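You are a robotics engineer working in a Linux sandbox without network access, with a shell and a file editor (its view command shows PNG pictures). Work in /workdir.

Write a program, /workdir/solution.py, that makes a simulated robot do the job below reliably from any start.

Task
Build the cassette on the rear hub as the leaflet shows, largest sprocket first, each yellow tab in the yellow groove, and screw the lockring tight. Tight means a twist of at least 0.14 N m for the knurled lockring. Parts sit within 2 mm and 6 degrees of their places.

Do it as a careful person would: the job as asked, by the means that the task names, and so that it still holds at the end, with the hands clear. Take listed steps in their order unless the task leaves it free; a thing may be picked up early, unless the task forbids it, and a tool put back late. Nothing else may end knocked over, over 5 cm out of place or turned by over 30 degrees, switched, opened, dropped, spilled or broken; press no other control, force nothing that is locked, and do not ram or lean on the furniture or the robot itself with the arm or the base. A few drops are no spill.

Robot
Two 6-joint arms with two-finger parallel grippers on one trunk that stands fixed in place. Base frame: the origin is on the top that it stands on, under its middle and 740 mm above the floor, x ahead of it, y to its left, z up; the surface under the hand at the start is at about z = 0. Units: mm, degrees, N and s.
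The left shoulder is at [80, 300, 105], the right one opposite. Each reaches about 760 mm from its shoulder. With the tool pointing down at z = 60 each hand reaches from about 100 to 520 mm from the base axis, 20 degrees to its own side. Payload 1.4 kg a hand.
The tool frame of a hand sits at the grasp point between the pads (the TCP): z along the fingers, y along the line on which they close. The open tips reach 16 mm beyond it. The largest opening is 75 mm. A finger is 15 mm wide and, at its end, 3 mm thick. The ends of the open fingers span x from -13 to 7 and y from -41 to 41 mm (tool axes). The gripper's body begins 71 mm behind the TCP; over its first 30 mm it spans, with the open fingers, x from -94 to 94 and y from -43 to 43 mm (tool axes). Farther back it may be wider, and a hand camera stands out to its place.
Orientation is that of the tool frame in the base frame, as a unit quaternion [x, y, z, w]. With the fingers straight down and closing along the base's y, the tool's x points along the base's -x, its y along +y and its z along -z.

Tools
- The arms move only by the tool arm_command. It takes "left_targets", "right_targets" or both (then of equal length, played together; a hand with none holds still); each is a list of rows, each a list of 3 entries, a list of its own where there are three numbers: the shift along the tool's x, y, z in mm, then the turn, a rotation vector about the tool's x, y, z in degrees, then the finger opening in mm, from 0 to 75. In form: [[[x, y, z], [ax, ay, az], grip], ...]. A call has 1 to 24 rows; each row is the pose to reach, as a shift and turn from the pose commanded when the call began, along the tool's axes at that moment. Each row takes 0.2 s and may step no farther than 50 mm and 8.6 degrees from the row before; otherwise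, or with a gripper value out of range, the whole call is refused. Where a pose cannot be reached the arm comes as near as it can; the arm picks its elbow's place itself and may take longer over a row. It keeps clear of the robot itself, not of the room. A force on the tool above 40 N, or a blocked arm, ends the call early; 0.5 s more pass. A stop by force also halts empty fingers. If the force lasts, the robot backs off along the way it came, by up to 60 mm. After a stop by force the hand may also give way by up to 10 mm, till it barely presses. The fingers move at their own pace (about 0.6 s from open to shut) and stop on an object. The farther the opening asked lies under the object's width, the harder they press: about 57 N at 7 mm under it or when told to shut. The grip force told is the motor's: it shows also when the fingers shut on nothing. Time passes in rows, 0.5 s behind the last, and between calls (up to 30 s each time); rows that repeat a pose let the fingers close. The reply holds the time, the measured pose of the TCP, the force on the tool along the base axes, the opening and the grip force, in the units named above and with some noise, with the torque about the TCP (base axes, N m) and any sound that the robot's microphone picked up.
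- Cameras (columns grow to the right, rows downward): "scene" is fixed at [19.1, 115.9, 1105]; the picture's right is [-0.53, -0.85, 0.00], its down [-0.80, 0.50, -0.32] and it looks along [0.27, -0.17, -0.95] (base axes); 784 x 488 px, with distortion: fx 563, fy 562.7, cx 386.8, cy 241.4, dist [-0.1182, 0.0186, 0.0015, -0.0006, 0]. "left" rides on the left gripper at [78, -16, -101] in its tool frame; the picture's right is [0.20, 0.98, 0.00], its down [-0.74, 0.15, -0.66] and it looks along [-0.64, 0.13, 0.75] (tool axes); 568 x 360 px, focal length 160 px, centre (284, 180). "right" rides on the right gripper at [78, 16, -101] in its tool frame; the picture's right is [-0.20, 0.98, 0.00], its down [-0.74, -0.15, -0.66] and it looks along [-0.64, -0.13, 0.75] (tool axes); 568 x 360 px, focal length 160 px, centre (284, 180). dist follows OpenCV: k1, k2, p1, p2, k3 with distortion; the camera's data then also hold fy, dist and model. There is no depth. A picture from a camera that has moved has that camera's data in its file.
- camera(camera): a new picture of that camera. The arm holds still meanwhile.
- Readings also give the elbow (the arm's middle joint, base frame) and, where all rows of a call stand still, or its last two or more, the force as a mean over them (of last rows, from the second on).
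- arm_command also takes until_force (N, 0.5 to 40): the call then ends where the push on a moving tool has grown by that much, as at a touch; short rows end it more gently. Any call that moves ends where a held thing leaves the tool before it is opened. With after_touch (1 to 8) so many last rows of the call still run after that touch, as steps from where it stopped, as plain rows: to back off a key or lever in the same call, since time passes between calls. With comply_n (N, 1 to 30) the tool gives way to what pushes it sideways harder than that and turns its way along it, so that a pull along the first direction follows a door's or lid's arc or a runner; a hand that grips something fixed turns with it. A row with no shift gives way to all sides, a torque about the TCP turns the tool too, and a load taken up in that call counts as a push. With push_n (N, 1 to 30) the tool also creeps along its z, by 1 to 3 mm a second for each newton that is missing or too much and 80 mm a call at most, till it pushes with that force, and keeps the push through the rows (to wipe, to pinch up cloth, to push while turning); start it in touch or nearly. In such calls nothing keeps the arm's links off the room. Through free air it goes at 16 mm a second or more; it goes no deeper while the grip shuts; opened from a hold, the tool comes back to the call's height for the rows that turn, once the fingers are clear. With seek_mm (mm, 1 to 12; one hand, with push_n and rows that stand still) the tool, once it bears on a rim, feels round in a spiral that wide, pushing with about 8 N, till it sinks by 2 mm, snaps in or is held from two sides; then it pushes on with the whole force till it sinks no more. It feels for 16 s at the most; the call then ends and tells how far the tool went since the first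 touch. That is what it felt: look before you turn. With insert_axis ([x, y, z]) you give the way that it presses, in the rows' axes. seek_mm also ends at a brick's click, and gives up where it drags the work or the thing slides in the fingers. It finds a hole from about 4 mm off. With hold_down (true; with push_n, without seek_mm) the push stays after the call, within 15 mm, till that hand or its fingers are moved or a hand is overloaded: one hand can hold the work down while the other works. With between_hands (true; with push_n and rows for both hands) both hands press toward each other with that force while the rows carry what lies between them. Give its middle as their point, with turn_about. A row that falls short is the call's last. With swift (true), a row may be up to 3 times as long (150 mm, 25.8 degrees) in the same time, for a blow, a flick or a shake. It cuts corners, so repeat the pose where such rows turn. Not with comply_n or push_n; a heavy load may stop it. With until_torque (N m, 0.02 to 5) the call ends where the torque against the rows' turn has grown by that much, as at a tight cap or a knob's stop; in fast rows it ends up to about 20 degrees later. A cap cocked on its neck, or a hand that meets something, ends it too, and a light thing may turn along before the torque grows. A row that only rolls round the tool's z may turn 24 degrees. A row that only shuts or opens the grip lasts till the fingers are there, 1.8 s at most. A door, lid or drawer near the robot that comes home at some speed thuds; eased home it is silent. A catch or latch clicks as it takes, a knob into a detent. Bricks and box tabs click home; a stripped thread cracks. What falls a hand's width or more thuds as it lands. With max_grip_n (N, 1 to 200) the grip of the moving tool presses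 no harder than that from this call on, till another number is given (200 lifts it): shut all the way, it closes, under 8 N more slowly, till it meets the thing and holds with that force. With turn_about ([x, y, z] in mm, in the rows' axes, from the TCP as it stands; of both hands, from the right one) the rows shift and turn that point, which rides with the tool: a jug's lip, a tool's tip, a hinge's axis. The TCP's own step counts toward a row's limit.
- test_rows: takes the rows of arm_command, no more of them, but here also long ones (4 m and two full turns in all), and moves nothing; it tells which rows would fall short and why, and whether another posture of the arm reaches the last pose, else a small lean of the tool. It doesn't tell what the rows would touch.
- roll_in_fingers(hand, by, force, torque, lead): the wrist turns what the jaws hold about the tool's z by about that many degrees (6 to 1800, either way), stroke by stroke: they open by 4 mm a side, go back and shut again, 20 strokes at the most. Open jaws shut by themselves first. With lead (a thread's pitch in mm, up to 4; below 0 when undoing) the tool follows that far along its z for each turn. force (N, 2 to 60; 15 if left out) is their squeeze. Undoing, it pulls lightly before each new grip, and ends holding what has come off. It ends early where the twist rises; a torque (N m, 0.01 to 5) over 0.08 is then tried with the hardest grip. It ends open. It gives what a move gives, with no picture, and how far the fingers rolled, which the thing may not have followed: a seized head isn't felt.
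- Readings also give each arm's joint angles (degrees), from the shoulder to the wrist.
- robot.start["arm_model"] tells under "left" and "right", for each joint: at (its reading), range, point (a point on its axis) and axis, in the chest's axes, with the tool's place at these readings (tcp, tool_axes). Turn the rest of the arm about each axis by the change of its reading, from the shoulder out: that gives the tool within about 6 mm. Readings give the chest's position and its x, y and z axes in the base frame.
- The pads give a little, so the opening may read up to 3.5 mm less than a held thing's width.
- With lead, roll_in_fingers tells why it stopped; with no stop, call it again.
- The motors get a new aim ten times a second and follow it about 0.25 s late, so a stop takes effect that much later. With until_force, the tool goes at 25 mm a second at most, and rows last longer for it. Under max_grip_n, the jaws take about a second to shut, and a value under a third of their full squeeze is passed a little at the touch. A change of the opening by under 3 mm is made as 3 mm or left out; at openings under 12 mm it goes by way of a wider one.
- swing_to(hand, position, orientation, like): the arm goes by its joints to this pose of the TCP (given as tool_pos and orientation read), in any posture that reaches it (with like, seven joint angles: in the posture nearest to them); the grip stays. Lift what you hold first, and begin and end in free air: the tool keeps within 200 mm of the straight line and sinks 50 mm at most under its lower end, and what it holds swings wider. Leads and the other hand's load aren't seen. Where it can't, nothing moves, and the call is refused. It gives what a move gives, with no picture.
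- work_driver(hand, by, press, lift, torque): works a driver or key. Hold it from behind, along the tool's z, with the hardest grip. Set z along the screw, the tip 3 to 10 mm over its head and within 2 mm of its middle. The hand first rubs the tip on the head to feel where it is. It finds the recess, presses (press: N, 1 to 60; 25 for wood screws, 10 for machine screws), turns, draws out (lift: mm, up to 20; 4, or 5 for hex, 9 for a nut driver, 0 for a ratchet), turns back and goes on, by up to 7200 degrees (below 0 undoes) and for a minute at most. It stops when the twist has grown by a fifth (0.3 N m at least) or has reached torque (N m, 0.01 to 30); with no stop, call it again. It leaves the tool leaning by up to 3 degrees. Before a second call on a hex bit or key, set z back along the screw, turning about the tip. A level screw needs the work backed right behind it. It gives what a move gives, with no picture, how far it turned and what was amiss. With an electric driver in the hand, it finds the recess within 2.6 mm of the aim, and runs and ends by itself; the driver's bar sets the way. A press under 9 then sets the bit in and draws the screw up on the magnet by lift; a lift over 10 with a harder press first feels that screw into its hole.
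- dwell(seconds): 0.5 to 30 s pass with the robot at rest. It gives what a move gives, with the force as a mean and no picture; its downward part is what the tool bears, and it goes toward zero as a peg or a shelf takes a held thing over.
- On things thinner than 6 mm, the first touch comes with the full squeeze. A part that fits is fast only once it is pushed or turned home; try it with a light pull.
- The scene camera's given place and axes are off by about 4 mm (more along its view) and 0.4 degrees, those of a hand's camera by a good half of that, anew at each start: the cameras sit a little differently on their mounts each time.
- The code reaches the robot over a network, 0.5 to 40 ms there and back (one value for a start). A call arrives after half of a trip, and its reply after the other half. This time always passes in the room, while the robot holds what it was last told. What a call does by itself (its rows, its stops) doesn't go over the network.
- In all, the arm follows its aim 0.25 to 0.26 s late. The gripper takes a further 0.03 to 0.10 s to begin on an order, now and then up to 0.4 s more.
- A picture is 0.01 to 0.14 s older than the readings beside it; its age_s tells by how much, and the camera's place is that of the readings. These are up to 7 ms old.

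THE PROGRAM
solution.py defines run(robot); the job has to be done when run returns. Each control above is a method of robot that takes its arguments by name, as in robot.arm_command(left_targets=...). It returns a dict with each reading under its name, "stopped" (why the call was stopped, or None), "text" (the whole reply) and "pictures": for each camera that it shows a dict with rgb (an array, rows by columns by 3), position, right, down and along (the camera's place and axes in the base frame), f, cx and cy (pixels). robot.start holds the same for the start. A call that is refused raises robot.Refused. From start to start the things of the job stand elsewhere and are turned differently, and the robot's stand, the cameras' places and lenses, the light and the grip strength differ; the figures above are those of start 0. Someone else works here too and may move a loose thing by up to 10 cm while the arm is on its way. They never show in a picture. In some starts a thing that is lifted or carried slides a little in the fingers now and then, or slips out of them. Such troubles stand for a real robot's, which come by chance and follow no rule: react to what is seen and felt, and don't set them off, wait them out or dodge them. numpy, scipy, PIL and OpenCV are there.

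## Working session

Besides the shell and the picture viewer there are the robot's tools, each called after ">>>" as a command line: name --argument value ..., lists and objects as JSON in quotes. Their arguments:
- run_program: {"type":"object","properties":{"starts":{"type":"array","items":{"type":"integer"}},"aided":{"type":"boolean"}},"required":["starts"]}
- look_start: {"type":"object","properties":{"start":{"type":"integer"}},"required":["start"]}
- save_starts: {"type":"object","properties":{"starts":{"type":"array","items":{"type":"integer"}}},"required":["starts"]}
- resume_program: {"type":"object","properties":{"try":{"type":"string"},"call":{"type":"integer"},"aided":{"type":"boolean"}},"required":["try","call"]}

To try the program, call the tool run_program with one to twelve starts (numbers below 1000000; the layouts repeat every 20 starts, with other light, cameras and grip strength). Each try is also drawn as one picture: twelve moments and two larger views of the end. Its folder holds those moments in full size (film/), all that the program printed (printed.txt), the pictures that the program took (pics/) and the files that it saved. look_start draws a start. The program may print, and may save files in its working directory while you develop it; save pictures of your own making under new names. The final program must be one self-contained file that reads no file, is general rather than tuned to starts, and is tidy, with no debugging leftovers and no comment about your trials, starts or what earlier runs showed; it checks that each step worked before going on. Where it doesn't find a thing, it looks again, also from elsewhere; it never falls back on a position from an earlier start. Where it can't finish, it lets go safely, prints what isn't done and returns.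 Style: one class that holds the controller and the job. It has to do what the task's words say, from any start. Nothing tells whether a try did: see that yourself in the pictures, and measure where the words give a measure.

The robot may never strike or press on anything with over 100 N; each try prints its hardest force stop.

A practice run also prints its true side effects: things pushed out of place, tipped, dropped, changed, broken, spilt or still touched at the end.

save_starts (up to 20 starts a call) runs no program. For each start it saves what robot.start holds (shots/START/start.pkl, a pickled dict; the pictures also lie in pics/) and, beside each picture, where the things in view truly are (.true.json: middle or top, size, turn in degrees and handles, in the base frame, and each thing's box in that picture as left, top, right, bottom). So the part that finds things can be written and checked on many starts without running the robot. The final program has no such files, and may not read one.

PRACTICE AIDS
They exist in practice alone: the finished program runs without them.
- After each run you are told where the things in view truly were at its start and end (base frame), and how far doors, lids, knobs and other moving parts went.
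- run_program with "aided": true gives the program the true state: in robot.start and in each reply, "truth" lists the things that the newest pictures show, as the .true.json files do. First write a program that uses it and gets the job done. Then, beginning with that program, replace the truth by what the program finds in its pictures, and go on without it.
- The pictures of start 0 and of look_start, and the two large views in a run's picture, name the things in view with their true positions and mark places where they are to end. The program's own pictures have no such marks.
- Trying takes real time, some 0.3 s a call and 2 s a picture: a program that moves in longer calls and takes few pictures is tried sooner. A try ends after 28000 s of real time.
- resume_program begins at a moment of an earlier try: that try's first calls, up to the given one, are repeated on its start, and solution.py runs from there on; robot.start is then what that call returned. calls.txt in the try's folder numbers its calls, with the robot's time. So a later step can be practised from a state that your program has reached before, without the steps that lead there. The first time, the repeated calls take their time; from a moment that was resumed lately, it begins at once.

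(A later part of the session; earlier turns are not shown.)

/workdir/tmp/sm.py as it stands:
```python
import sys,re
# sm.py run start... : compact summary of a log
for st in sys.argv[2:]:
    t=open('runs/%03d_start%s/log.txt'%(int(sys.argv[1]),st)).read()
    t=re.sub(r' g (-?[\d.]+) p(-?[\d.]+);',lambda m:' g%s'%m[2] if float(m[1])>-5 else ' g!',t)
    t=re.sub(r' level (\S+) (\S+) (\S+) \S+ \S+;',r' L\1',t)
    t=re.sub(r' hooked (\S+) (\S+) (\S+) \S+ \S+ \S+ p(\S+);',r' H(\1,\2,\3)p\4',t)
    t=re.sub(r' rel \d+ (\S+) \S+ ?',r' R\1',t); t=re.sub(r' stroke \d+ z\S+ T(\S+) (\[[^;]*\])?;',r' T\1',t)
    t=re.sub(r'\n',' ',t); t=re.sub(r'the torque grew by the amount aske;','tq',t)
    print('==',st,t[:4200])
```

```bash
cd /workdir && for s in 120 121 122 123 124 125 126 129 131 133 137 138; do python tmp/sm.py 56 $s | sed 's/#[0-9]* sp [^#]*//g; s/#[0-9]* lo .*//' ; done | cut -c1-1250
```

```text
== 120 #31 28 l32,20; g2.0 L-0.6 H(-0.6,0.2,0.4)p1.8 R0.81 #103 26 r14,-60; g2.3 g0.4 g1.7 L1.3 L-0.4 H(-0.4,0.2,1.7)p1.7 R0.61  other 0.46 0.1 -0.4 -29.5 -0.0 -0.1 0.2;#202 24 r22,100; g! g1.2 g1.8 L-0.4 L-6.7 H(-6.7,-0.6,2.9)p1.4 L-0.3 H(-0.3,-0.0,1.2)p1.5 R0.73 #319 22 r14,-60; g1.8 L-0.3 H(-0.3,0.2,0.9)p2.3 R0.63  other 0.45 -0.0 0.1 -20.8 -0.1 -0.1 0.1;#378 20 r26,-20; g0.2 g1.5 L1.5 L0.4 H(0.4,0.3,0.1)p1.0 R0.87 #477 18 r14,-60; g1.7 L-0.2 H(-0.2,-0.0,0.5)p1.6 R0.60  other 0.49 0.0 -0.2 -12.7 -0.0 -0.5 0.3;#539 16 r14,30; g2.6 L-0.1 H(-0.2,0.1,-5.6)p2.6 R0.53  other 0.41 -2.5 -4.6 -1.2 14.8 -4.3 13.4;#598 14 r14,20; g2.2 L0.9 L0.5 L-0.2 H(0.0,0.1,-4.4)p3.1 R0.56  other 0.44 1.2 -0.0 -1.4 -3.1 1.2 0.7;#633 12 r14,20; g-0.9 g0.0 L-0.2 H(-1.4,0.3,-3.0)p0.6 R0.67 
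== 121 #46 28 l16,20; g1.9 L-0.3 H(-0.3,-0.1,0.7)p1.7 R0.90 #108 26 r14,-20; g2.0 L-0.0 H(-0.0,0.1,1.5)p2.0 R0.74 #173 24 l16,20; g1.6 L0.0 H(0.0,-0.1,0.3)p1.4 R0.60  other 0.44 -0.1 0.2 -25.3 -0.1 -0.5 0.2;#247 22 r14,-20; g1.9 L-0.0 H(-0.0,0.4,1.3)p1.8 R0.72 #309 20 l16,20; g1.7 L-0.1 H(-0.1,-0.6,1.4)p2.2 R0.63  other 0.44 1.1 -1.7 -14.6 1.3 -1.6 -1.9;#379 18 r14,60; g1.7 L-0.4 H(-0.4,0.1,1.1)p1.7 R0.61  other 0.50 0.5 -0.1 -10.2 3.9 -0.3 -1.4;#445 16 l16,-20; g2.3 L1.8 L-0.3 H(-0.4,-0.4,-8.8)p3.2 R0.48  other 0.38 1.6 -0.7 -3.9 2.1 3.1 -0.3;#510 14 r14,30; g2.3 L-1.4 H(-1.9,0.8,-0.7)p2.1 L-5.7 H(-2.2,1.4,-0.7)p3.1 L-0.9 H(-0.5,-0.2,-3.8)p3.2 R0.76 #569 12 l16,-20; g0.5 L1.0 L-0.4 H(-0.2,-0.2,-3.2)p0.7 R0.71 
== 122 #42 28 l14,20; g2.2 L-0.6 H(-0.6,-0.7,2.0)p2.1 R0.93TRUE [([350.0, 20.0, 109.0], -90.0, 8)] want 106.0  R0.91 #109 26 r14,-20; g2.5 g0.3 g2.1 L-0.1 H(-0.1,0.5,1.4)p1.9 R0.87 #212 24 l14,20; g1.5 L0.0 H(0.0,-0.1,0.8)p1.3 R0.80 #282 22 r14,-20; g1.8 L-0.1 H(-0.1,0.6,1.0)p1.8 R0.81 #354 20 l14,-60; g1.9 L-0.4 H(-0.4,0.2,1.5)p2.0 R0.77 #413 18 r14,-20; g1.5 L-0.2 H(-0.2,-0.1,0.2)p1.2 R0.74 #469 16 l14,-20; g2.8 L1.7 L-0.1 H(-0.3,-0.2,-7.1)p2.9 R0.65 #534 14 r14,30; g2.5 L1.5 L-5.9 H(-1.9,-0.8,-0.5)p3.5 L1.6 L-0.0 H(0.2,0.1,-3.4)p4.1 R0.76 #591 12 l18,-10; g0.2 L1.1 L-0.5 H(-0.4,-0.3,-2.6)p0.5 R0.80 
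== 123 #38 28 l34,20; g2.1 L-0.3 H(-0.3,0.2,0.7)p1.7 R0.87 #108 26 r14,-60; g1.7 L1.2 L-0.5 H(-0.5,-0.2,1.4)p2.0 R0.67 #171 24 r20,100; g0.9 g0.9 g0.6Trouble: the grip was not good. #223 24 r20,100; g1.6 L0.0 L-6.2 H(-6.2,-0.3,2.9)p1.3 L-0.3 H(-0.3,0.4,1.0)p1.2 R0.77 #310 22 r14,-60; g1.8 L-0.2 H(-0.2,-0.4,1.0)p2.3 R0.73 #373 20 r26,-20; g0.9 g2.0 L0.3 H(0.3,0.1,1.0)p1.9 R0.87 #445 18 r14,-60; g1.3 L-0.4 H(-0.4,-0.1,0.7)p1.6 R0.75 #510 16 r14,30; g3.0 L1.2 L0.7 L-0.4 H(-0.3,0.5,-6.1)p3.4 R0.66 #573 14 r14,20; g2.5 L1.3 L1.3 L-0.3 H(-0.2,0.4,-3.8)p3.4 R0.67 #607 12 r14,20; g-2.2 g-1.7 g-0.2 L-1.9 H(-1.6,0.5,-3.0)p0.2 R0.73 
== 124 #31 28 l14,20; g2.3 g1.4 L-0.3 H(-0.3,0.1,0.1)p1.1 R0.93 #119 26 r14,-20; g2.2 L-0.5 H(-0.5,0.3,1.8)p2.4 R0.77 #184 24 l14,20; g1.5 L-0.1 H(-0.1,-0.1,0.4)p1.4 R0.70 #247 22 r14,-20; g2.0 L-0.0 H(-0.0,-0.1,1.1)p2.0 R0.71 #320 20 l14,20; g1.5 L0.0 H(0.0,0.2,0.1)p1.1 R0.66 #384 18 r14,-20; g1.7 L-0.0 H(-0.0,0.1,0.8)p1.7 R0.68 #440 16 l14,-20; g2.3 L1.3 L-6.7 H(-6.5,-3.3,-0.0)p2.7 L1.4 L0.1 H(-0.2,-0.2,-7.2)p2.7 R0.46  other 0.37 -0.9 -1.3 -1.0 15.2 0.2 2.5;#526 14 r14,20; g2.7 L0.9 L-0.3 H(0.1,0.1,-3.8)p3.6 R0.63  other 0.51 1.1 0.3 -2.7 0.2 -0.4 0.2;#559 12 l14,-20; g-0.2 L0.3 H(-0.7,-0.3,-3.5)p0.2 R0.67 
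== 125 #38 28 l24,20; g2.1 L-0.5 L-7.1 H(-7.1,-4.7,7.1)p2.2 L-0.1 L-7.6 H(-7.6,-2.0,6.9)p2.2 L-0.3 H(-0.3,-0.4,5.4)p2.3 L-0.6 L-4.4 H(-4.4,-0.9,6.2)p2.3Trouble: its teeth did not mesh.  spotted 27 422.8 225.9 16.9 y-83 t0 [('420.0 233.0 17.0', -81.0, 0)];#121 28 l26,20; g1.6 L-0.5 H(-0.5,0.0,0.3)p1.2 R0.84 #271 26 r14,-60; g1.9 L1.1 L-0.3 H(-0.3,-0.1,1.2)p1.9 R0.64  other 0.47 0.3 0.0 -29.3 -0.1 0.1 0.4;#342 24 l24,20; g2.0 L0.6 L-6.8 H(-6.8,-1.5,3.0)p1.7 L0.1 H(0.1,0.2,0.6)p1.6 R0.75 #420 22 r14,-60; g2.4 g2.1 L-0.2 H(-0.2,0.0,0.6)p2.1 R0.66 #506 20 l24,20; g1.8 STOP 524 the held thing left the tool; the ;Trouble: it slipped out of the fingers.  resync 0.1 0.3 0.0 -0.1 -0.1 -0.3; spotted 119 299.7 250.4 16.9 y262 t0 [('297.0 255.0 17.0', -97.0, 0)];#528 20 l24,20; g1.9 L0.1 H(0.1,-0.4,1.0)p2.0 R0.79 #591 18 r14,-60; g1.9 L-0.5 H(-0.5,-0.2,0.6)p2.2 R0.64  other 0.54 0.1 0.2 -12.3 -0.3 0.3 0.3;#653 16 r16,60;Trouble: it was not where it had been seen.  spotted 156 308.6 130.4 16.9 y262 t0 [('308.0 136.0 17.0', -97.0, 0)];#667 16 r16,40; g2.3 L1.7 L1.1 L-3.4 H(-3.8,-2.1,0.6)p2.2 L1.3 L-0.3 H(0.3,0.2,-8.2)p2.3 R0.59  other 0.44 0.4 -0.2 -7.8 -0.9 1.1 0.0;#757 14 r14,20; g2.2 L1.5 L0.8 L-2.2 H(-3.0,0.3,0.1)p2.6 L1.9 L-0.1 H(-0.1,0.0,-
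== 126 #31 28 l24,20; g1.8Trouble: it has slid in the fingers.  spotted 14 424.4 235.4 16.9 y-82 t0 [('425.0 234.0 17.0', -82.0, 0)];#54 28 l24,20; g1.8 L-0.5 H(-0.5,-0.3,0.4)p1.5 R0.85 #120 26 r14,-60; g2.2 L-0.7 L-1.2 H(-1.2,-0.2,2.2)p2.2 L-0.7 L-2.1 H(-2.1,-0.3,2.3)p2.2 L-0.7 L-8.0 H(-8.0,-0.5,3.5)p2.1 L-0.9 L-8.1 H(-8.1,-0.4,3.3)p2.1Trouble: its teeth did not mesh.  spotted 49 428.7 -396.4 16.9 y256 t0 [('428.0 -398.0 17.0', -104.0, 0)];#210 26 r14,-20; g1.9 L-0.2 H(-0.2,0.1,1.1)p1.7 R0.78 #272 24 l24,20; g1.8 L0.2 H(0.2,0.1,0.2)p1.6 R0.75 #338 22 r14,-60; g2.2 L-0.6 L-1.2 H(-1.2,-0.1,1.8)p2.2 L-0.5 H(-0.5,-0.1,1.4)p2.3 R0.72 #417 20 l24,20; g1.7 L0.2 H(0.2,0.0,0.6)p1.8 R0.76 #481 18 r14,-60; g2.1 L-0.8 L-7.3 H(-7.3,1.2,1.6)p2.3 L-1.1 L-6.9 H(-6.9,1.5,1.6)p2.2 L-1.2 L-7.7 H(-7.7,0.0,3.2)p2.4 L-1.2 L-7.5 H(-7.5,1.4,2.6)p2.5Trouble: its teeth did not mesh.  spotted 135 296.5 -413.6 16.9 y-78 t0 [('294.0 -415.0 17.0', -79.0, 0)];#563 18 r14,60; g2.0 L-0.3 H(-0.3,0.3,1.0)p2.0 R0.74 #629 16 r18,60; g-0.3 g2.0 L1.0 L-0.2 H(-0.4,-0.1,-9.4)p2.4 R0.71 #717 14 r14,20; g2.3 L-0.5 H(-0.4,0.4,-4.5)p2.6 R0.65 #748 12 r14,20; g-0.7 g-0.1 L0.8 L-0.8 H(-1.0,0.1,-3.3)p0.2 R0.73 
== 129 #46 28 l16,20; g2.3 L-0.5 H(-0.5,-0.1,1.0)p2.0 R0.95 #118 26 r14,-20; g1.2 L-0.1 H(-0.1,0.1,0.9)p1.6 R0.69 #185 24 l16,20; g1.9 L0.0 H(0.0,0.0,0.5)p1.4 R0.78 #250 22 r14,-20; g1.7 L-0.2 H(-0.2,0.5,0.5)p1.7 R0.69 #330 20 l16,20; g1.7 L0.0 H(0.0,-0.6,0.8)p1.6 R0.76 #396 18 r14,60; g2.1 L-1.2 L-6.9 H(-6.9,-1.8,2.2)p2.6 L-1.0 L-6.3 H(-6.3,-3.8,2.3)p2.6 L-0.8 L-5.7 H(-5.7,-0.8,2.6)p2.7 L-1.0 L-5.4 H(-5.4,-3.8,2.9)p2.8Trouble: its teeth did not mesh.  spotted 110 290.9 -362.3 16.9 y-79 t0 [('296.0 -363.0 17.0', -78.0, 0)];#482 18 r14,-20; g1.8 L-0.2 H(-0.2,0.3,0.8)p2.0 R0.62  other 0.47 0.3 0.2 -12.1 -0.7 -1.2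 0.6;#541 16 l16,-20; g1.7 L1.8 L-0.2 H(-0.1,-0.4,-9.2)p2.5 R0.59  other 0.56 1.9 -0.4 -3.9 4.6 2.6 -0.4;#608 14 r14,30; g2.1 L-0.5 H(0.0,0.4,-2.7)p2.7 R0.53  other 0.43 1.0 0.3 -3.1 -0.9 -1.0 1.2;#639 12 l16,-20; g0.5 L0.6 L-1.2 H(-3.0,-3.7,-0.8)p0.7 L0.2 H(-1.0,-0.3,-2.8)p1.0 R0.82 
== 131 #46 28 l16,20; g1.2 L0.7 L-7.1 H(-7.1,-4.0,3.0)p1.1 L-0.4 H(-0.4,-0.2,0.4)p1.1 R0.86 #124 26 r14,-20; g3.3 g1.8 L-0.0 H(-0.0,0.3,1.1)p2.2 R0.76 #212 24 l16,20; g1.1 g1.8 STOP 249 the held thing left the tool; the ;Trouble: it slipped out of the fingers.  resync 0.2 0.2 0.3 0.2 0.4 0.1; spotted 59 433.4 131.2 16.9 y-85 t0 [('439.0 141.0 17.0', -84.0, 0)];#253 24 l16,20; g2.0 L0.1 H(0.1,-0.2,0.3)p1.5 R0.77 #318 22 r14,-20; g2.5 g2.2 L-0.0 H(-0.0,0.1,0.8)p2.3 R0.73 #421 20 l16,20; g1.8 L1.3 L-6.9 H(-6.9,-2.7,3.5)p1.7 L1.5 L-6.8 H(-6.8,-2.8,3.0)p1.6 L-0.1 H(-0.1,-0.2,0.3)p1.6 R0.75 #510 18 r14,60; g1.6 STOP 523 the held thing left the tool; the ;Trouble: it slipped out of the fingers.  resync 0.1 0.0 0.0 0.3 0.1 -0.0; spotted 122 281.7 -367.2 16.9 y-80 t0 [('299.0 -361.0 17.0', -78.0, 0)];#527 18 r14,-20; g1.6 L-0.1 H(-0.1,0.1,0.3)p1.7 R0.69 #593 16 l16,-20; g2.4 L0.3 H(0.0,-0.2,-3.4)p2.7 R0.69 #660 14 r14,30; g2.3 L-0.4 H(-0.3,0.2,-2.2)p2.9 R0.65 #689 12 l16,-20; g1.2 L-8.6 H(-4.0,-1.3,-0.3)p1.7 L-1.3 H(-1.0,-0.4,-1.6)p1.9 R0.76 
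== 133 #30 28 r24,-60; g3.5 g1.4 L1.7 L-1.8 H(-1.8,0.1,1.6)p0.9 L2.2 L2.0 L-1.1 H(-1.1,0.2,1.6)p0.8 L2.2 L2.1 L-0.9 H(-0.9,0.3,1.5)p1.0 R0.84 #146 26 r14,-60; g1.5 L1.3 L-0.5 H(-0.5,-0.0,2.0)p1.4 R0.83 #218 24 r14,-20; g1.4 L-0.1 H(-0.1,0.4,1.4)p1.1 R0.87 #275 22 r14,60; g1.6 L-0.6 H(-0.6,-0.2,1.7)p1.0 R0.81 #332 20 r14,-20; g1.6 L0.0 H(0.0,0.2,1.7)p1.6 R0.82 #392 18 r14,20; g2.3 L-0.9 L-5.8 H(-5.8,0.7,2.9)p2.4 L-1.3 L-6.5 H(-6.5,0.6,3.4)p2.4 L-0.8 L-6.5 H(-6.5,1.1,2.9)p2.4 L-1.0 L-6.1 H(-6.1,-2.0,3.3)p2.6Trouble: its teeth did not mesh.  spotted 120 256.5 -514.1 16.9 y-79 t0 [('249.0 -512.0 17.0', -78.0, 0)];#474 18 r14,60; g2.1 L-0.9 L-6.0 H(-6.0,-1.3,2.1)p1.9 L-1.5 L-4.6 H(-4.6,-1.7,2.2)p1.7 L-1.1 L-7.7 H(-7.7,0.8,3.3)p1.8 L-1.4 L-7.0 H(-7.0,-0.5,3.0)p1.7Trouble: its teeth did not mesh.  spotted 139 255.3 -515.2 16.9 y-78 t0 [('247.0 -512.0 17.0', -78.0, 0)];#558 18 r14,-60; g1.4 L-0.6 L-7.1 H(-7.1,1.0,1.5)p1.2 L0.6 L-5.5 H(-5.5,-0.0,1.2)p1.2 L-3.5 H(-3.5,-0.6,2.1)p1.4 L-0.8 L-4.8 H(-4.8,0.8,2.0)p1.1Trouble: its teeth did not mesh.  spotted 157 254.0 -516.4 16.9 y-78 t0 [('246.0 -514.0 17.0', -77.0, 0)];#639 18 r14,20; g1.5 L-0.3 H(-0.3,0.6,1.6)p1.6 R0.86 #699 16 r14,30; g2.8 L1.4 L-0.6 H(0.3,0.1,-7.1)p3.1 R0.78 #762 14 r14,20;
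== 137 #46 28 l14,20; g1.9 L-0.5 H(-0.5,-0.2,1.0)p1.7 R0.97 #123 26 r14,-20; g1.6 L-0.1 H(-0.1,0.2,0.5)p1.5 R0.75 #190 24 l14,20; g2.2 L-0.2 H(-0.2,-0.1,1.1)p1.9 R0.72 #260 22 r14,-20; g1.7 L-0.1 H(-0.1,0.4,1.2)p1.9 R0.75 #322 20 l14,20; g1.9 L0.3 H(0.3,-0.4,0.5)p1.8 R0.73 #395 18 r14,60; g2.1 L-0.6 H(-0.6,0.5,1.4)p2.1 R0.74 #455 16 l14,-20; g2.3 L1.6 L-0.3 H(0.1,-0.1,-9.0)p3.0 R0.47  other 0.40 0.2 -0.2 -8.0 0.6 -0.9 -0.3;#515 14 r14,30; g2.2 L-2.0 H(-3.7,1.4,-0.4)p2.5 L-1.4 H(-0.2,0.6,-3.8)p2.5 R0.61  other 0.50 1.2 0.5 -1.6 -3.6 1.4 1.0;#562 12 l14,-20; g0.7 L1.4 L-5.7 H(-5.4,-4.4,-0.0)p1.1 L0.8 L-0.1 H(-0.2,-0.1,-2.3)p1.6 R0.72 
== 138 #34 28 l14,20; g2.1 L-0.6 L-6.8 H(-6.8,-2.4,2.9)p1.8 L-0.8 L-8.3 H(-8.3,-1.2,3.7)p1.7 L-1.0 L-7.6 H(-7.6,-1.5,3.5)p2.0 L-1.2 L-7.8 H(-7.8,-0.5,2.7)p2.0Trouble: its teeth did not mesh.  spotted 27 375.4 288.7 16.9 y-81 t0 [('378.0 282.0 17.0', -82.0, 0)];#124 28 l14,20; g2.2 STOP 140 the held thing left the tool; the ;Trouble: it slipped out of the fingers.  resync 0.3 -0.1 0.5 -0.1 0.1 0.2; spotted 32 382.4 291.2 16.9 y-80 t0 [('384.0 284.0 17.0', -82.0, 0)];#144 28 l14,-100; g1.7 L-0.4 H(-0.4,0.2,0.7)p1.4 R0.84 #210 26 r14,-20; g1.6 L0.0 H(0.0,0.0,0.6)p1.8 R0.79 #270 24 l14,20; g2.3 g2.0 L-0.3 H(-0.3,-0.1,1.1)p2.0 R0.79 #348 22 r14,-20; g1.3 STOP 363 the held thing left the tool; the ;Trouble: it slipped out of the fingers.  resync -0.0 0.3 -0.5 0.0 -0.3 -0.2; spotted 89 401.9 -202.2 16.9 y-74 t0 [('393.0 -208.0 17.0', -75.0, 0)];#368 22 r16,-60; g2.1 STOP 386 the held thing left the tool; the ;Trouble: it slipped out of the fingers.  resync 0.0 0.0 0.4 -0.1 -0.1 -0.1; spotted 94 405.2 -204.1 16.9 y-74 t0 [('396.0 -210.0 17.0', -75.0, 0)];#390 22 r14,60; g1.8 L0.9 L-0.4 H(-0.4,0.2,0.5)p1.1  SHORT 421 arm can: row 1 (row 1: the arm can't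 take that pose from this posture; short by 0.0 mm and 3.0 degrees)  R0.81 #455 20 l14,2
```

```bash
cd /workdir && wc -l src/*.py && sed -n 1,420p src/job.py
```

```text
   178 src/arm.py
    21 src/dbg.py
   103 src/dev.py
    13 src/hook.py
  1019 src/job.py
   352 src/vis.py
    27 src/x1.py
    23 src/x10.py
    18 src/x11.py
    16 src/x2.py
    18 src/x3.py
    29 src/x4.py
    18 src/x5.py
    22 src/x6.py
    25 src/x7.py
    20 src/x8.py
    23 src/x9.py
    63 src/xlib.py
     8 src/y1.py
    11 src/y10.py
    26 src/y11.py
    19 src/y12.py
    44 src/y13.py
    29 src/y14.py
     5 src/y2.py
    19 src/y3.py
    17 src/y4.py
    19 src/y5.py
    16 src/y6.py
    31 src/y7.py
    15 src/y8.py
    41 src/y9.py
  2288 total


# The arms.

JOINTS = [0, 1, 3, 4, 5, 6]  # which of the seven readings are joints
FRICTION = (.3, .75, .55, .42, .38, .42)  # degrees by which a moving joint trails its aim
PLAY = np.array([.17, 0, 0, 0, 0, 0])  # degrees by which a link can lie off its motor, either way
MARGIN = np.array([5, 5, 6, 6, 8, 8])  # degrees that a plan keeps from the joints' limits
STIFFNESS = np.array([1.3, 1.3, 1.3, .45, .3, .18])  # N m per degree that a joint lies off its aim
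SCATTER = np.array([.16, .12, .4, .16, .14, .14])  # degrees by which a moved joint misses
TIP = pose(6.8, 0, 15)  # the fingers' lowest corner when the hand leans back
BODY = np.array([(x, y, z) for x in (-94, -45, 0, 45, 94) for y in (-50, 0, 50) for z in (-71, -120)])


def forward(arm, q, part=np.eye(4)):
    """The pose of the tool (or of a part in it) at the joint angles q, and its change per degree of each joint."""
    M, axes, points = np.eye(4), [], []
    for axis, point, angle in zip(arm.axes, arm.points, q - arm.rest):
        axes.append(M[:3, :3] @ axis)
        points.append(apply(M, point))
        turn = pose(0, 0, 0, *axis * angle)
        turn[:3, 3] = point - turn[:3, :3] @ point
        M = M @ turn
    M = M @ arm.flange @ part
    return M, np.vstack([np.radians(np.cross(axes, M[:3, 3] - np.array(points))).T, np.array(axes).T])


def solve(arm, goal, q, margin=2, offset=0):
    """Joint angles for a pose of the tool, and by how much they miss it. Out of reach, the hand leans further."""
    weight, low, high = np.array([1, 1, 1, .7, .7, .7]), arm.limits[:, 0] + margin, arm.limits[:, 1] - margin
    for _ in range(30):
        M, J = forward(arm, q + offset, TIP)
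        miss, J = gap(goal @ TIP, M) * weight, J * weight[:, None]
        step = np.linalg.solve(J.T @ J + .001 * np.eye(6), J.T @ miss)
        J = J * ~((q <= low) & (step < 0) | (q >= high) & (step > 0))
        step = np.linalg.solve(J.T @ J + .001 * np.eye(6), J.T @ miss)
        before, q = q, np.clip(q + step / max(1, abs(step).max() / 20), low, high)
        if abs(q - before).max() < .01:
            break
    return q, norm(miss)


def targets(arm, aims, grip):
    """The robot's rows that lead from the arm's present aim through these joint angles."""
    origin = inv(forward(arm, arm.aim)[0])
    rows = [six(origin @ forward(arm, aim)[0]).tolist() for aim in aims]
    return {arm.side + '_targets': [[row[:3], row[3:], grip] for row in rows]}


def between(A, B, t):
    M = A @ pose(0, 0, 0, *rvec(inv(A) @ B) * t)
    M[:3, 3] = A[:3, 3] + (B[:3, 3] - A[:3, 3]) * t
    return M


def chain(keys, step, turn):
    """Poses along the straight lines from key to key."""
    poses = []
    for A, B in zip(keys, keys[1:]):
        way = gap(B, A)
        n = int(max(norm(way[:3]) / step, norm(way[3:]) / turn)) + 1
        poses += [between(A, B, k / n) for k in range(1, n + 1)]
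    return poses


def hand(lean, x=0, y=0, z=0):
    """The tool's pose with the fingertips at this place, the camera towards +x and the hand leaning that way."""
    return pose(x, y, z, ay=lean) @ pose(ax=180) @ inv(TIP)


def raised(M, height):
    """The tool's pose M, lifted till the fingertips are at least this high."""
    return pose(z=max(0, height - (M @ TIP)[2, 3])) @ M


# The job.

BOARD, CRUISE = 9, 185  # heights of the board, and of the fingertips on their way
SHOULDER, CAP = -35.7, 7.3  # heights over the top of the splines: of the first sprocket's seat and the axle's cap
THREAD_START, THREAD_END = 14.8, 8.3  # and of the lockring's top when it is set on, and when it is home
TIGHT = .42  # N m on the wrist's motor: the twist that is asked for, the wrist's friction and a reserve
SLACK = 6.5  # room between an open finger and the part
PATIENCE = 900  # seconds for one part


class Trouble(Exception):
    """A step did not work."""


class Cassette:
    """The controller and the job. Of each thing it keeps M (its pose, or None while that is not known), last
    (where it was when it got lost), home (its pose on its rest) and, of a part, seat (its height on the hub)."""

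    def __init__(self, robot):
        self.robot, self.hub, self.parts, self.stack = robot, hub(), [], []
        for teeth in range(28, 14, -2):
            self.parts += [sprocket(teeth, 1.8), spacer()]
        self.parts += [sprocket(14, 1.8), sprocket(12, 4.3), lockring()]
        self.things = [self.hub] + self.parts
        self.arms = [self.make_arm(side, robot.start) for side in ('left', 'right')]
        for k, item in enumerate(self.arms + self.things):
            item.slot, item.M, item.last, item.home, item.tried = slice(6 * k, 6 * k + 6), None, None, None, []
        self.doubt = np.zeros((6 * k + 6, 6 * k + 6))
        for arm in self.arms:
            joints = inv(forward(arm, arm.q)[1])
            self.doubt[arm.slot, arm.slot] = joints @ spread(5, 5, 5, 3, 3, 3) @ joints.T

    # Moving.

    def make_arm(self, side, start):
        """The arm's model and state. The fingers in its first picture show how its camera is mounted."""
        model, chest = start['arm_model'][side], pose(*start['chest position'])
        axes, points, rest, limits = (np.array(model[key])[JOINTS] for key in ('axis', 'point', 'at', 'range'))
        arm = Bag(name=side + ' arm', side=side, axes=axes / norm(axes, axis=1)[:, None], points=apply(chest, points),
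                  rest=rest, limits=limits, flange=chest @ pose(*model['tcp'], *rvec(np.array(model['tool_axes']).T)),
                  q=rest, offset=np.zeros(6), grip=75, held=None, astray=False,
                  lag=np.c_[np.zeros(6), FRICTION], lag_doubt=np.tile(spread(.3, .15), (6, 1, 1)))
        arm.limits[2, 0] = 42  # a straighter elbow follows its aim badly
        self.read(arm, start)
        arm.aim = arm.motors
        view = make_view(start['pictures'][side])
        tool = inv(view.pose) @ self.tool(arm)
        arm.mount = inv(search(view, tool, finger_edges(arm.width), spread(4, 4, 4, .3, .3, .3)).M)
        return arm

    def read(self, arm, reply):
        turn = Rotation.from_quat(reply[arm.side + '_orientation']).as_rotvec(degrees=True)
        told = pose(*reply[arm.side + '_tool_pos'], *turn)
        arm.motors = solve(arm, told, np.array(reply[arm.side + '_joint angles'])[JOINTS], -30)[0]
        arm.q = np.clip(arm.q, arm.motors - PLAY, arm.motors + PLAY)
        arm.width, self.clock = reply[arm.side + '_width'], reply['clock']

    def tool(self, arm):
        """Where the tool is believed to be."""
        return forward(arm, arm.q + arm.offset)[0]

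    def command(self, arm, aims, **options):
        """Send one call of joint aims and check that the load is still held; False if the call was cut short."""
        before, reply = arm.q, self.robot.arm_command(**targets(arm, aims, arm.grip), **options)
        for aim in aims:
            arm.q = np.clip(arm.q, aim - arm.lag @ [1, 1] - PLAY, aim - arm.lag @ [1, -1] + PLAY)
        self.read(arm, reply)
        cut = reply['stopped'] or 'out of reach' in reply['text']
        arm.aim = arm.motors if cut else aims[-1]
        travel = abs(arm.q - before)
        self.loosen(arm, *.01 + 1.2 * np.tanh(travel / 30) + np.minimum(travel, [.15, 0, 0, 0, .15, .15]))
        arm.lag_doubt += spread(.025 + .008 * travel.max(), .01 + .004 * travel.max())
        if cut:
            arm.lag[:, 0], arm.lag_doubt[:, 0, 0], arm.astray = 0, .5, True
        if arm.held and arm.width < arm.held_width - 4:
            arm.held.last, arm.held = self.tool(arm) @ arm.hold, None
            raise Trouble('it slipped out of the fingers')
        return not cut

    def play(self, arm, path, free=True, **options):
        """Follow a list of joint angles; False if stopped. A moving joint is led by what its friction holds it back,
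        and a still one is aimed at the middle of its friction, where it stays put. Moves in free air teach each
        joint's sag and friction. After a stop the robot's aim is known only roughly, till a long free move shows it."""
        aims, mark, way, far = [arm.aim], arm.q, np.zeros(6), free and abs(path[-1] - arm.q).max() > 10
        for q in path:
            moving = abs(q - mark) > .02
            way, mark = np.where(moving, np.sign(q - mark), way), np.where(moving, q, mark)
            if not free:
                way = np.clip((q - arm.q) / .15, -1, 1)
            aim = q + arm.lag[:, 0] + (arm.lag[:, 1] + PLAY) * way + (arm.motors - arm.q) * (1 - abs(way))
            aim = np.clip(aim, arm.limits[:, 0] + .3, arm.limits[:, 1] - .3)
            step = gap(forward(arm, aim)[0], forward(arm, aims[-1])[0])
            aims += list(np.linspace(aims[-1], aim, int(max(norm(step[:3]) / 42, norm(step[3:]) / 7.5)) + 2)[1:])
        for k in range(1, len(aims), 24):
            if not self.command(arm, aims[k:k + 24], **options):
                return False
        if arm.astray and far:
            self.note('resync', arm.motors + arm.lag[:, 1] * way - arm.aim)
            arm.aim, arm.lag[:, 0], arm.astray = arm.motors + arm.lag[:, 1] * way, 0, False
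            return True
        for j in np.flatnonzero(way * free):
            h, short = np.array([1, way[j]]), np.clip(q[j] + PLAY[j] * way[j] - arm.motors[j], -.7, .7)
            gain = arm.lag_doubt[j] @ h / (h @ arm.lag_doubt[j] @ h + SCATTER[j] ** 2)
            arm.lag[j] = np.clip(arm.lag[j] + gain * short, (-.8, .1), (.8, 1.2))
            arm.lag_doubt[j] -= np.outer(gain, h @ arm.lag_doubt[j])
        return True

    def follow(self, arm, goals, **options):
        """Follow a list of poses of the tool; False if stopped."""
        path = [arm.q]
        for goal in goals:
            path.append(solve(arm, goal, path[-1], offset=arm.offset)[0])
        return self.play(arm, path[1:], **options)

    def go(self, arm, *goals, step=30, **options):
        """Move the tool along straight lines, easing off at the end; False if stopped."""
        poses = chain([self.tool(arm), *goals], step, 6)
        if step > 6:
            poses[-1:] = [between(([self.tool(arm)] + poses)[-2], poses[-1], t) for t in (.65, .9, 1)]
        return self.follow(arm, poses, **options)

    def travel(self, arm, goal):
        """Move the tool to the goal, over the hub's height unless the way is clear; False if stopped."""
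        here = self.tool(arm)
        direct = all(self.clearance(M) > 40 for M in chain([here, goal], 20, 10)) and not arm.held
        low = max((here @ TIP)[2, 3], (goal @ TIP)[2, 3], 60)
        return self.go(arm, *(raised(M, low if direct else CRUISE) for M in (here, goal)), goal)

    def approach(self, arm, goal):
        if not self.travel(arm, goal):
            raise Trouble('the way was blocked')

    def settle(self, arm, goal, part, within):
        """Bring a part (pose in the tool) within these bounds of the goal, by the joints worth their scatter."""
        axes, resting = np.kron(np.eye(2), goal[:3, :3].T) / np.array(within)[:, None], False
        for nudges in range(14):
            M, J = forward(arm, arm.q + arm.offset, part)
            miss, J = axes @ gap(goal, M), axes @ J
            best, step = .8 * miss @ miss, None
            for use in product((0, 1), repeat=6):
                K = J * use
                x = np.linalg.solve(K.T @ K + .05 * np.eye(6), K.T @ miss)
                cost = norm(miss - K @ x) ** 2 + norm(.4 * SCATTER * K) ** 2
                if cost < best:
                    best, step = cost, x
            if abs(miss).max() < 1 + nudges / 20 or step is None or abs(step).max() > 5:
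                if resting:
                    break
                resting = self.play(arm, [arm.q])
            else:
                resting = not self.play(arm, [arm.q + step * share for share in (.2, .6, 1)])

    def jaws(self, arm, opening, force=200):
        arm.grip, arm.held = float(np.clip(opening, 0, 75)), None
        self.command(arm, [arm.aim] * (6 if opening < arm.width else 4), max_grip_n=force)

    def post(self, arm, x, y, z, lean=0):
        """The tool's pose with the fingertips at this place and the camera towards the arm's base."""
        return pose(x, y, az=bearing(arm.points[0, :2] - (x, y))) @ hand(lean, z=z)

    def park(self, arm):
        goal = self.post(arm, arm.points[0, 0] + 170, arm.points[0, 1] * 1.35, CRUISE)
        if norm(gap(goal, self.tool(arm))[:3]) > 40:
            self.travel(arm, goal)

    def arms_by_hub(self):
        """The arm that is nearer to the hub, and the other one."""
        return sorted(self.arms, key=lambda arm: norm(arm.points[0] - self.hub.M[:3, 3]))

    def clearance(self, tool):
        """How far the hand keeps from the hub and its sprockets."""
        points = apply(tool, np.vstack([BODY, finger_corners(60, 1), finger_corners(60, -1)]))
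        if self.hub.M is None:
            return points[:, 2].min() - 130
        x, y, z = apply(inv(self.hub.M), points).T
        return np.maximum(np.hypot(x, y) - 60, z - 9).min()

    # Seeing. One Kalman filter holds the joints' unknown offsets and the poses of all things.

    def loosen(self, item, *sigmas):
        self.doubt[item.slot, item.slot] += spread(*sigmas)

    def put(self, thing, M, *sigmas, like=None):
        """Believe that the thing is at M, either on its own or fixed to another thing."""
        thing.M = M
        self.doubt[thing.slot] = self.doubt[like.slot] if like else 0
        self.doubt[:, thing.slot] = self.doubt[:, like.slot] if like else 0
        self.loosen(thing, *sigmas)

    def put_on_seat(self, part):
        self.put(part, self.hub.M @ pose(z=part.seat), .2, .2, .2, .1, .1, 1, like=self.hub)

    def lose(self, *things):
        for thing in things:
            thing.last, thing.M = thing.M, None

    def on_hub(self, part):
        return part.M is not None and part is not self.hub and part.M[2, 3] > 90

    def in_sight(self, view, thing):
        """The thing's edges that neither the hub nor what is on it hides."""
        rows, eye = thing.edges, view.pose[:3, 3]
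        if thing is self.hub:
            front = bearing(apply(inv(thing.M), eye))
            flanges = [arc(29.5, front + np.r_[45:131:12, -45:-131:-12], z=z, wall=2.2) for z in (-41.4, -94.1)]
            rows = np.vstack([rows, *flanges, arc(8.5, front + np.arange(-84, 85, 6), LIGHT, z=CAP)])
        if self.hub.M is None:
            return rows
        points, eye = apply(inv(self.hub.M) @ thing.M, rows[:, :3]), apply(inv(self.hub.M), eye)
        seen, groove = np.ones(len(rows), bool), (rows[:, 12] == YELLOW[2]) & (thing is self.hub)
        discs = [(17, z - 3) for z in range(-120, 4, 4)] + [(29.5, -44), (29.5, -97)]
        discs += [(part.radius, part.M[2, 3] - self.hub.M[2, 3])
                  for part in self.parts if part is not thing and self.on_hub(part)]
        for r, z in discs:
            t = ((z - points[:, 2]) / (eye[2] - points[:, 2]))[:, None]
            inside = norm(points[:, :2] * (1 - t) + t * eye[:2], axis=1) < r + 1
            seen &= ~inside | (points[:, 2] > z - .5) | (r == 17) & groove
        return rows[seen]

    def worth(self, view, thing):
        """About how much the picture can tell of the thing."""
        P = apply(inv(view.pose) @ thing.M, self.in_sight(view, thing)[:, :3])
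        if len(P) < 20 or (view.pose[2, 3] - thing.M[2, 3]) < .3 * norm(P, axis=1).min():
            return 0
        free = (sample(view.free, project(view, P)[None])[0] > .99) & (P[:, 2] > 20)
        if free.sum() <= (25 if thing in self.stack else .3 * len(thing.edges)):
            return 0
        return (free * (100 / norm(P, axis=1)) ** 2).sum() * (.4 if thing.kind == 'spacer' else 1)

    def locate(self, arm, view, thing, start=None):
        """Fit the thing in the picture and correct all beliefs by it; None if it is not where it should be."""
        guess, edges = inv(view.pose) @ thing.M, self.in_sight(view, thing)
        H = np.zeros((6, len(self.doubt)))
        H[:, arm.slot] = -forward(arm, arm.q + arm.offset, inv(self.tool(arm)) @ thing.M)[1]
        H[:, thing.slot] = np.eye(6)
        H = np.kron(np.eye(2), thing.M[:3, :3].T) @ H
        ray = np.r_[inv(guess)[:3, 3], 0, 0, 0]
        S = H @ self.doubt @ H.T + .003 ** 2 * np.outer(ray, ray) + spread(*[.001 * norm(ray)] * 3, .2, .2, .2)
        fit = search(view, guess, edges, S) if start is None else refine(view, start, edges, guess, S)
        self.note('fit', thing, fit)
        if fit.score < .5 or fit.surprise > 30:
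            return None
        gain = self.doubt @ H.T @ inv(S)
        self.doubt -= gain @ (S - fit.cov) @ gain.T
        for _ in range(1 + (norm(fit.step) > 3)):
            change = gain @ six(inv(thing.M) @ view.pose @ fit.M)
            for item in self.arms:
                item.offset = item.offset + change[item.slot]
            for item in self.things:
                item.M = None if item.M is None else nudged(item.M, change[item.slot])
            view.pose = self.tool(arm) @ arm.mount
        return fit

    def locate_all(self, arm, view, things):
        """Fit these things one after another, and tell which are there. If they disagree, the first may be a tooth
        off or have been moved: then begin with another."""
        def beliefs():
            return self.doubt.copy(), [each.offset for each in self.arms], [thing.M for thing in self.things]

        def believe(doubt, offsets, poses):
            self.doubt, (self.arms[0].offset, self.arms[1].offset) = doubt.copy(), offsets
            view.pose = self.tool(arm) @ arm.mount
            for thing, M in zip(self.things, poses):
                thing.M = M

        before, outcomes = beliefs(), []
        for k in range(min(3, len(things)) or 1):
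            believe(*before)
            fits = {thing: fit for thing in things[k:] + things[:k] if (fit := self.locate(arm, view, thing))}
            outcomes.append((sum(fit.score - fit.surprise / 40 for fit in fits.values()), [*fits], beliefs()))
            if sum(fit.surprise < 12 for fit in fits.values()) > .6 * len(things):
                break
        _, found, after = max(outcomes, key=lambda outcome: outcome[0])
        believe(*after)
        return found

    def look(self, arm, target=None):
        """Take a picture and fit what the hand holds, the target and the best landmarks."""
        view = make_view(self.robot.camera(camera=arm.side)['pictures'][arm.side])
        view.pose, palm = self.tool(arm) @ arm.mount, list(product((-35, 25), (-65, 65), (-55, -110)))
        for points in finger_corners(arm.width, 1), finger_corners(arm.width, -1), palm:
            view.free[patch(view, apply(inv(arm.mount), points), 2)] = 0
        self.note('picture', arm, view)
        if arm.held:
            self.see_held(arm, view)
        covered = self.stack[1:-2] + [part for part in self.stack[-2:-1] if part.kind == 'spacer']
        worth = {each: self.worth(view, each) for each in self.things if each.M is not None and each not in covered}
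        marks = sorted((thing for thing in worth if worth[thing] > 6), key=worth.get, reverse=True)[:6]
        view.found = self.locate_all(arm, view, marks + [target] * (target not in marks + [None]))
        self.note('looked', arm, view)
        return view

    def see_held(self, arm, view):
        """Find the held part between the fingers, also if it has slid, and mark the pixels that it hides."""
        part, guess, axes = arm.held, inv(arm.mount) @ arm.hold, np.kron(np.eye(2), arm.hold[:3, :3])
        fit, slid = (search(view, guess, part.edges, axes.T @ cov @ axes)
                     for cov in (spread(.7, .3, .7, 1, 2, 1), spread(4, 1, 4, 3, 8, 5)))
        self.note('held', arm.held, fit, slid)
        fit = slid if slid.score > fit.score + .06 else fit
        arm.hold = arm.mount @ fit.M
        rim, bore = (apply(fit.M, circle(r, 24, z=-part.thick / 2)[:, :3]) for r in (part.radius + 1, 16))
        view.free[patch(view, rim, 2) & (~patch(view, bore, -1) | (part.kind == 'lockring'))] = 0

    # Searching.

    def spot(self, arm, view, things):
        """Search the whole picture for those of these things whose place is not known. A part that has been
        seen before may have fallen since, and then lies lower or aslant."""
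        found, lost = [], [thing for thing in dict.fromkeys(things) if thing.M is None]
        for thing in {thing.name: thing for thing in lost}.values():
            far = 550 if thing is self.hub else self.hub.M[0, 3] + 150 - thing.radius * (thing.last is None)
            may_have_fallen = thing.last is not None and thing is not self.hub
            for M in candidates(view, thing, 7 if thing.kind == 'spacer' else 3, far):
                fit = identify(view, thing, M, 1 if view.found else 3)
                found.append((fit.score, thing.name, fit, True))
                if may_have_fallen and fit.score < .9 and self.is_vacant(view, thing, M):
                    fit = best_of(identify(view, thing, T, 2.5) for T in fallen(view, thing, M))
                    found.append((fit.score - .08, thing.name, fit, False))
                self.note('candidate', thing, M, found[-1][2], 0)
        for merit, name, fit, on_rest in sorted(found, key=lambda entry: -entry[0]):
            thing = next((thing for thing in lost if thing.name == name and thing.M is None), None)
            if thing and merit > .56 and self.is_vacant(view, thing, view.pose @ fit.M):
                self.adopt(arm, view, thing, fit, on_rest)

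    def adopt(self, arm, view, thing, fit, on_rest):
        """Take a spotted thing into the beliefs, if it bears a closer fit."""
        M, heights = view.pose @ fit.M, [thing.rest] if on_rest else [thing.rest, BOARD + thing.thick, thing.thick]
        z = min(heights, key=lambda z: abs(z - M[2, 3]))
        if thing.last is None or tilt_of(M) < 2.5 and abs(M[2, 3] - z) < 3:
            self.put(thing, pose(*M[:2, 3], z, az=yaw_of(M)), 50, 50, .15, .1, .1, 20)
        else:
            self.put(thing, M, 50, 50, 4, 6, 6, 20)
        if self.locate(arm, view, thing, fit.M):
            view.found.append(thing)
            thing.home = thing.M if thing.home is None else thing.home
            self.note('spotted', thing)
        else:
            thing.M = None

    def is_vacant(self, view, thing, M):
        """Whether no known thing shows at this place. A fallen part may overlap another."""
        eye = view.pose[:3, 3]
        for other in self.things:
            if other.M is not None:
                share = (other.M[2, 3] - eye[2]) / (M[2, 3] - eye[2]) if other.M[2, 3] < 90 else 1
```

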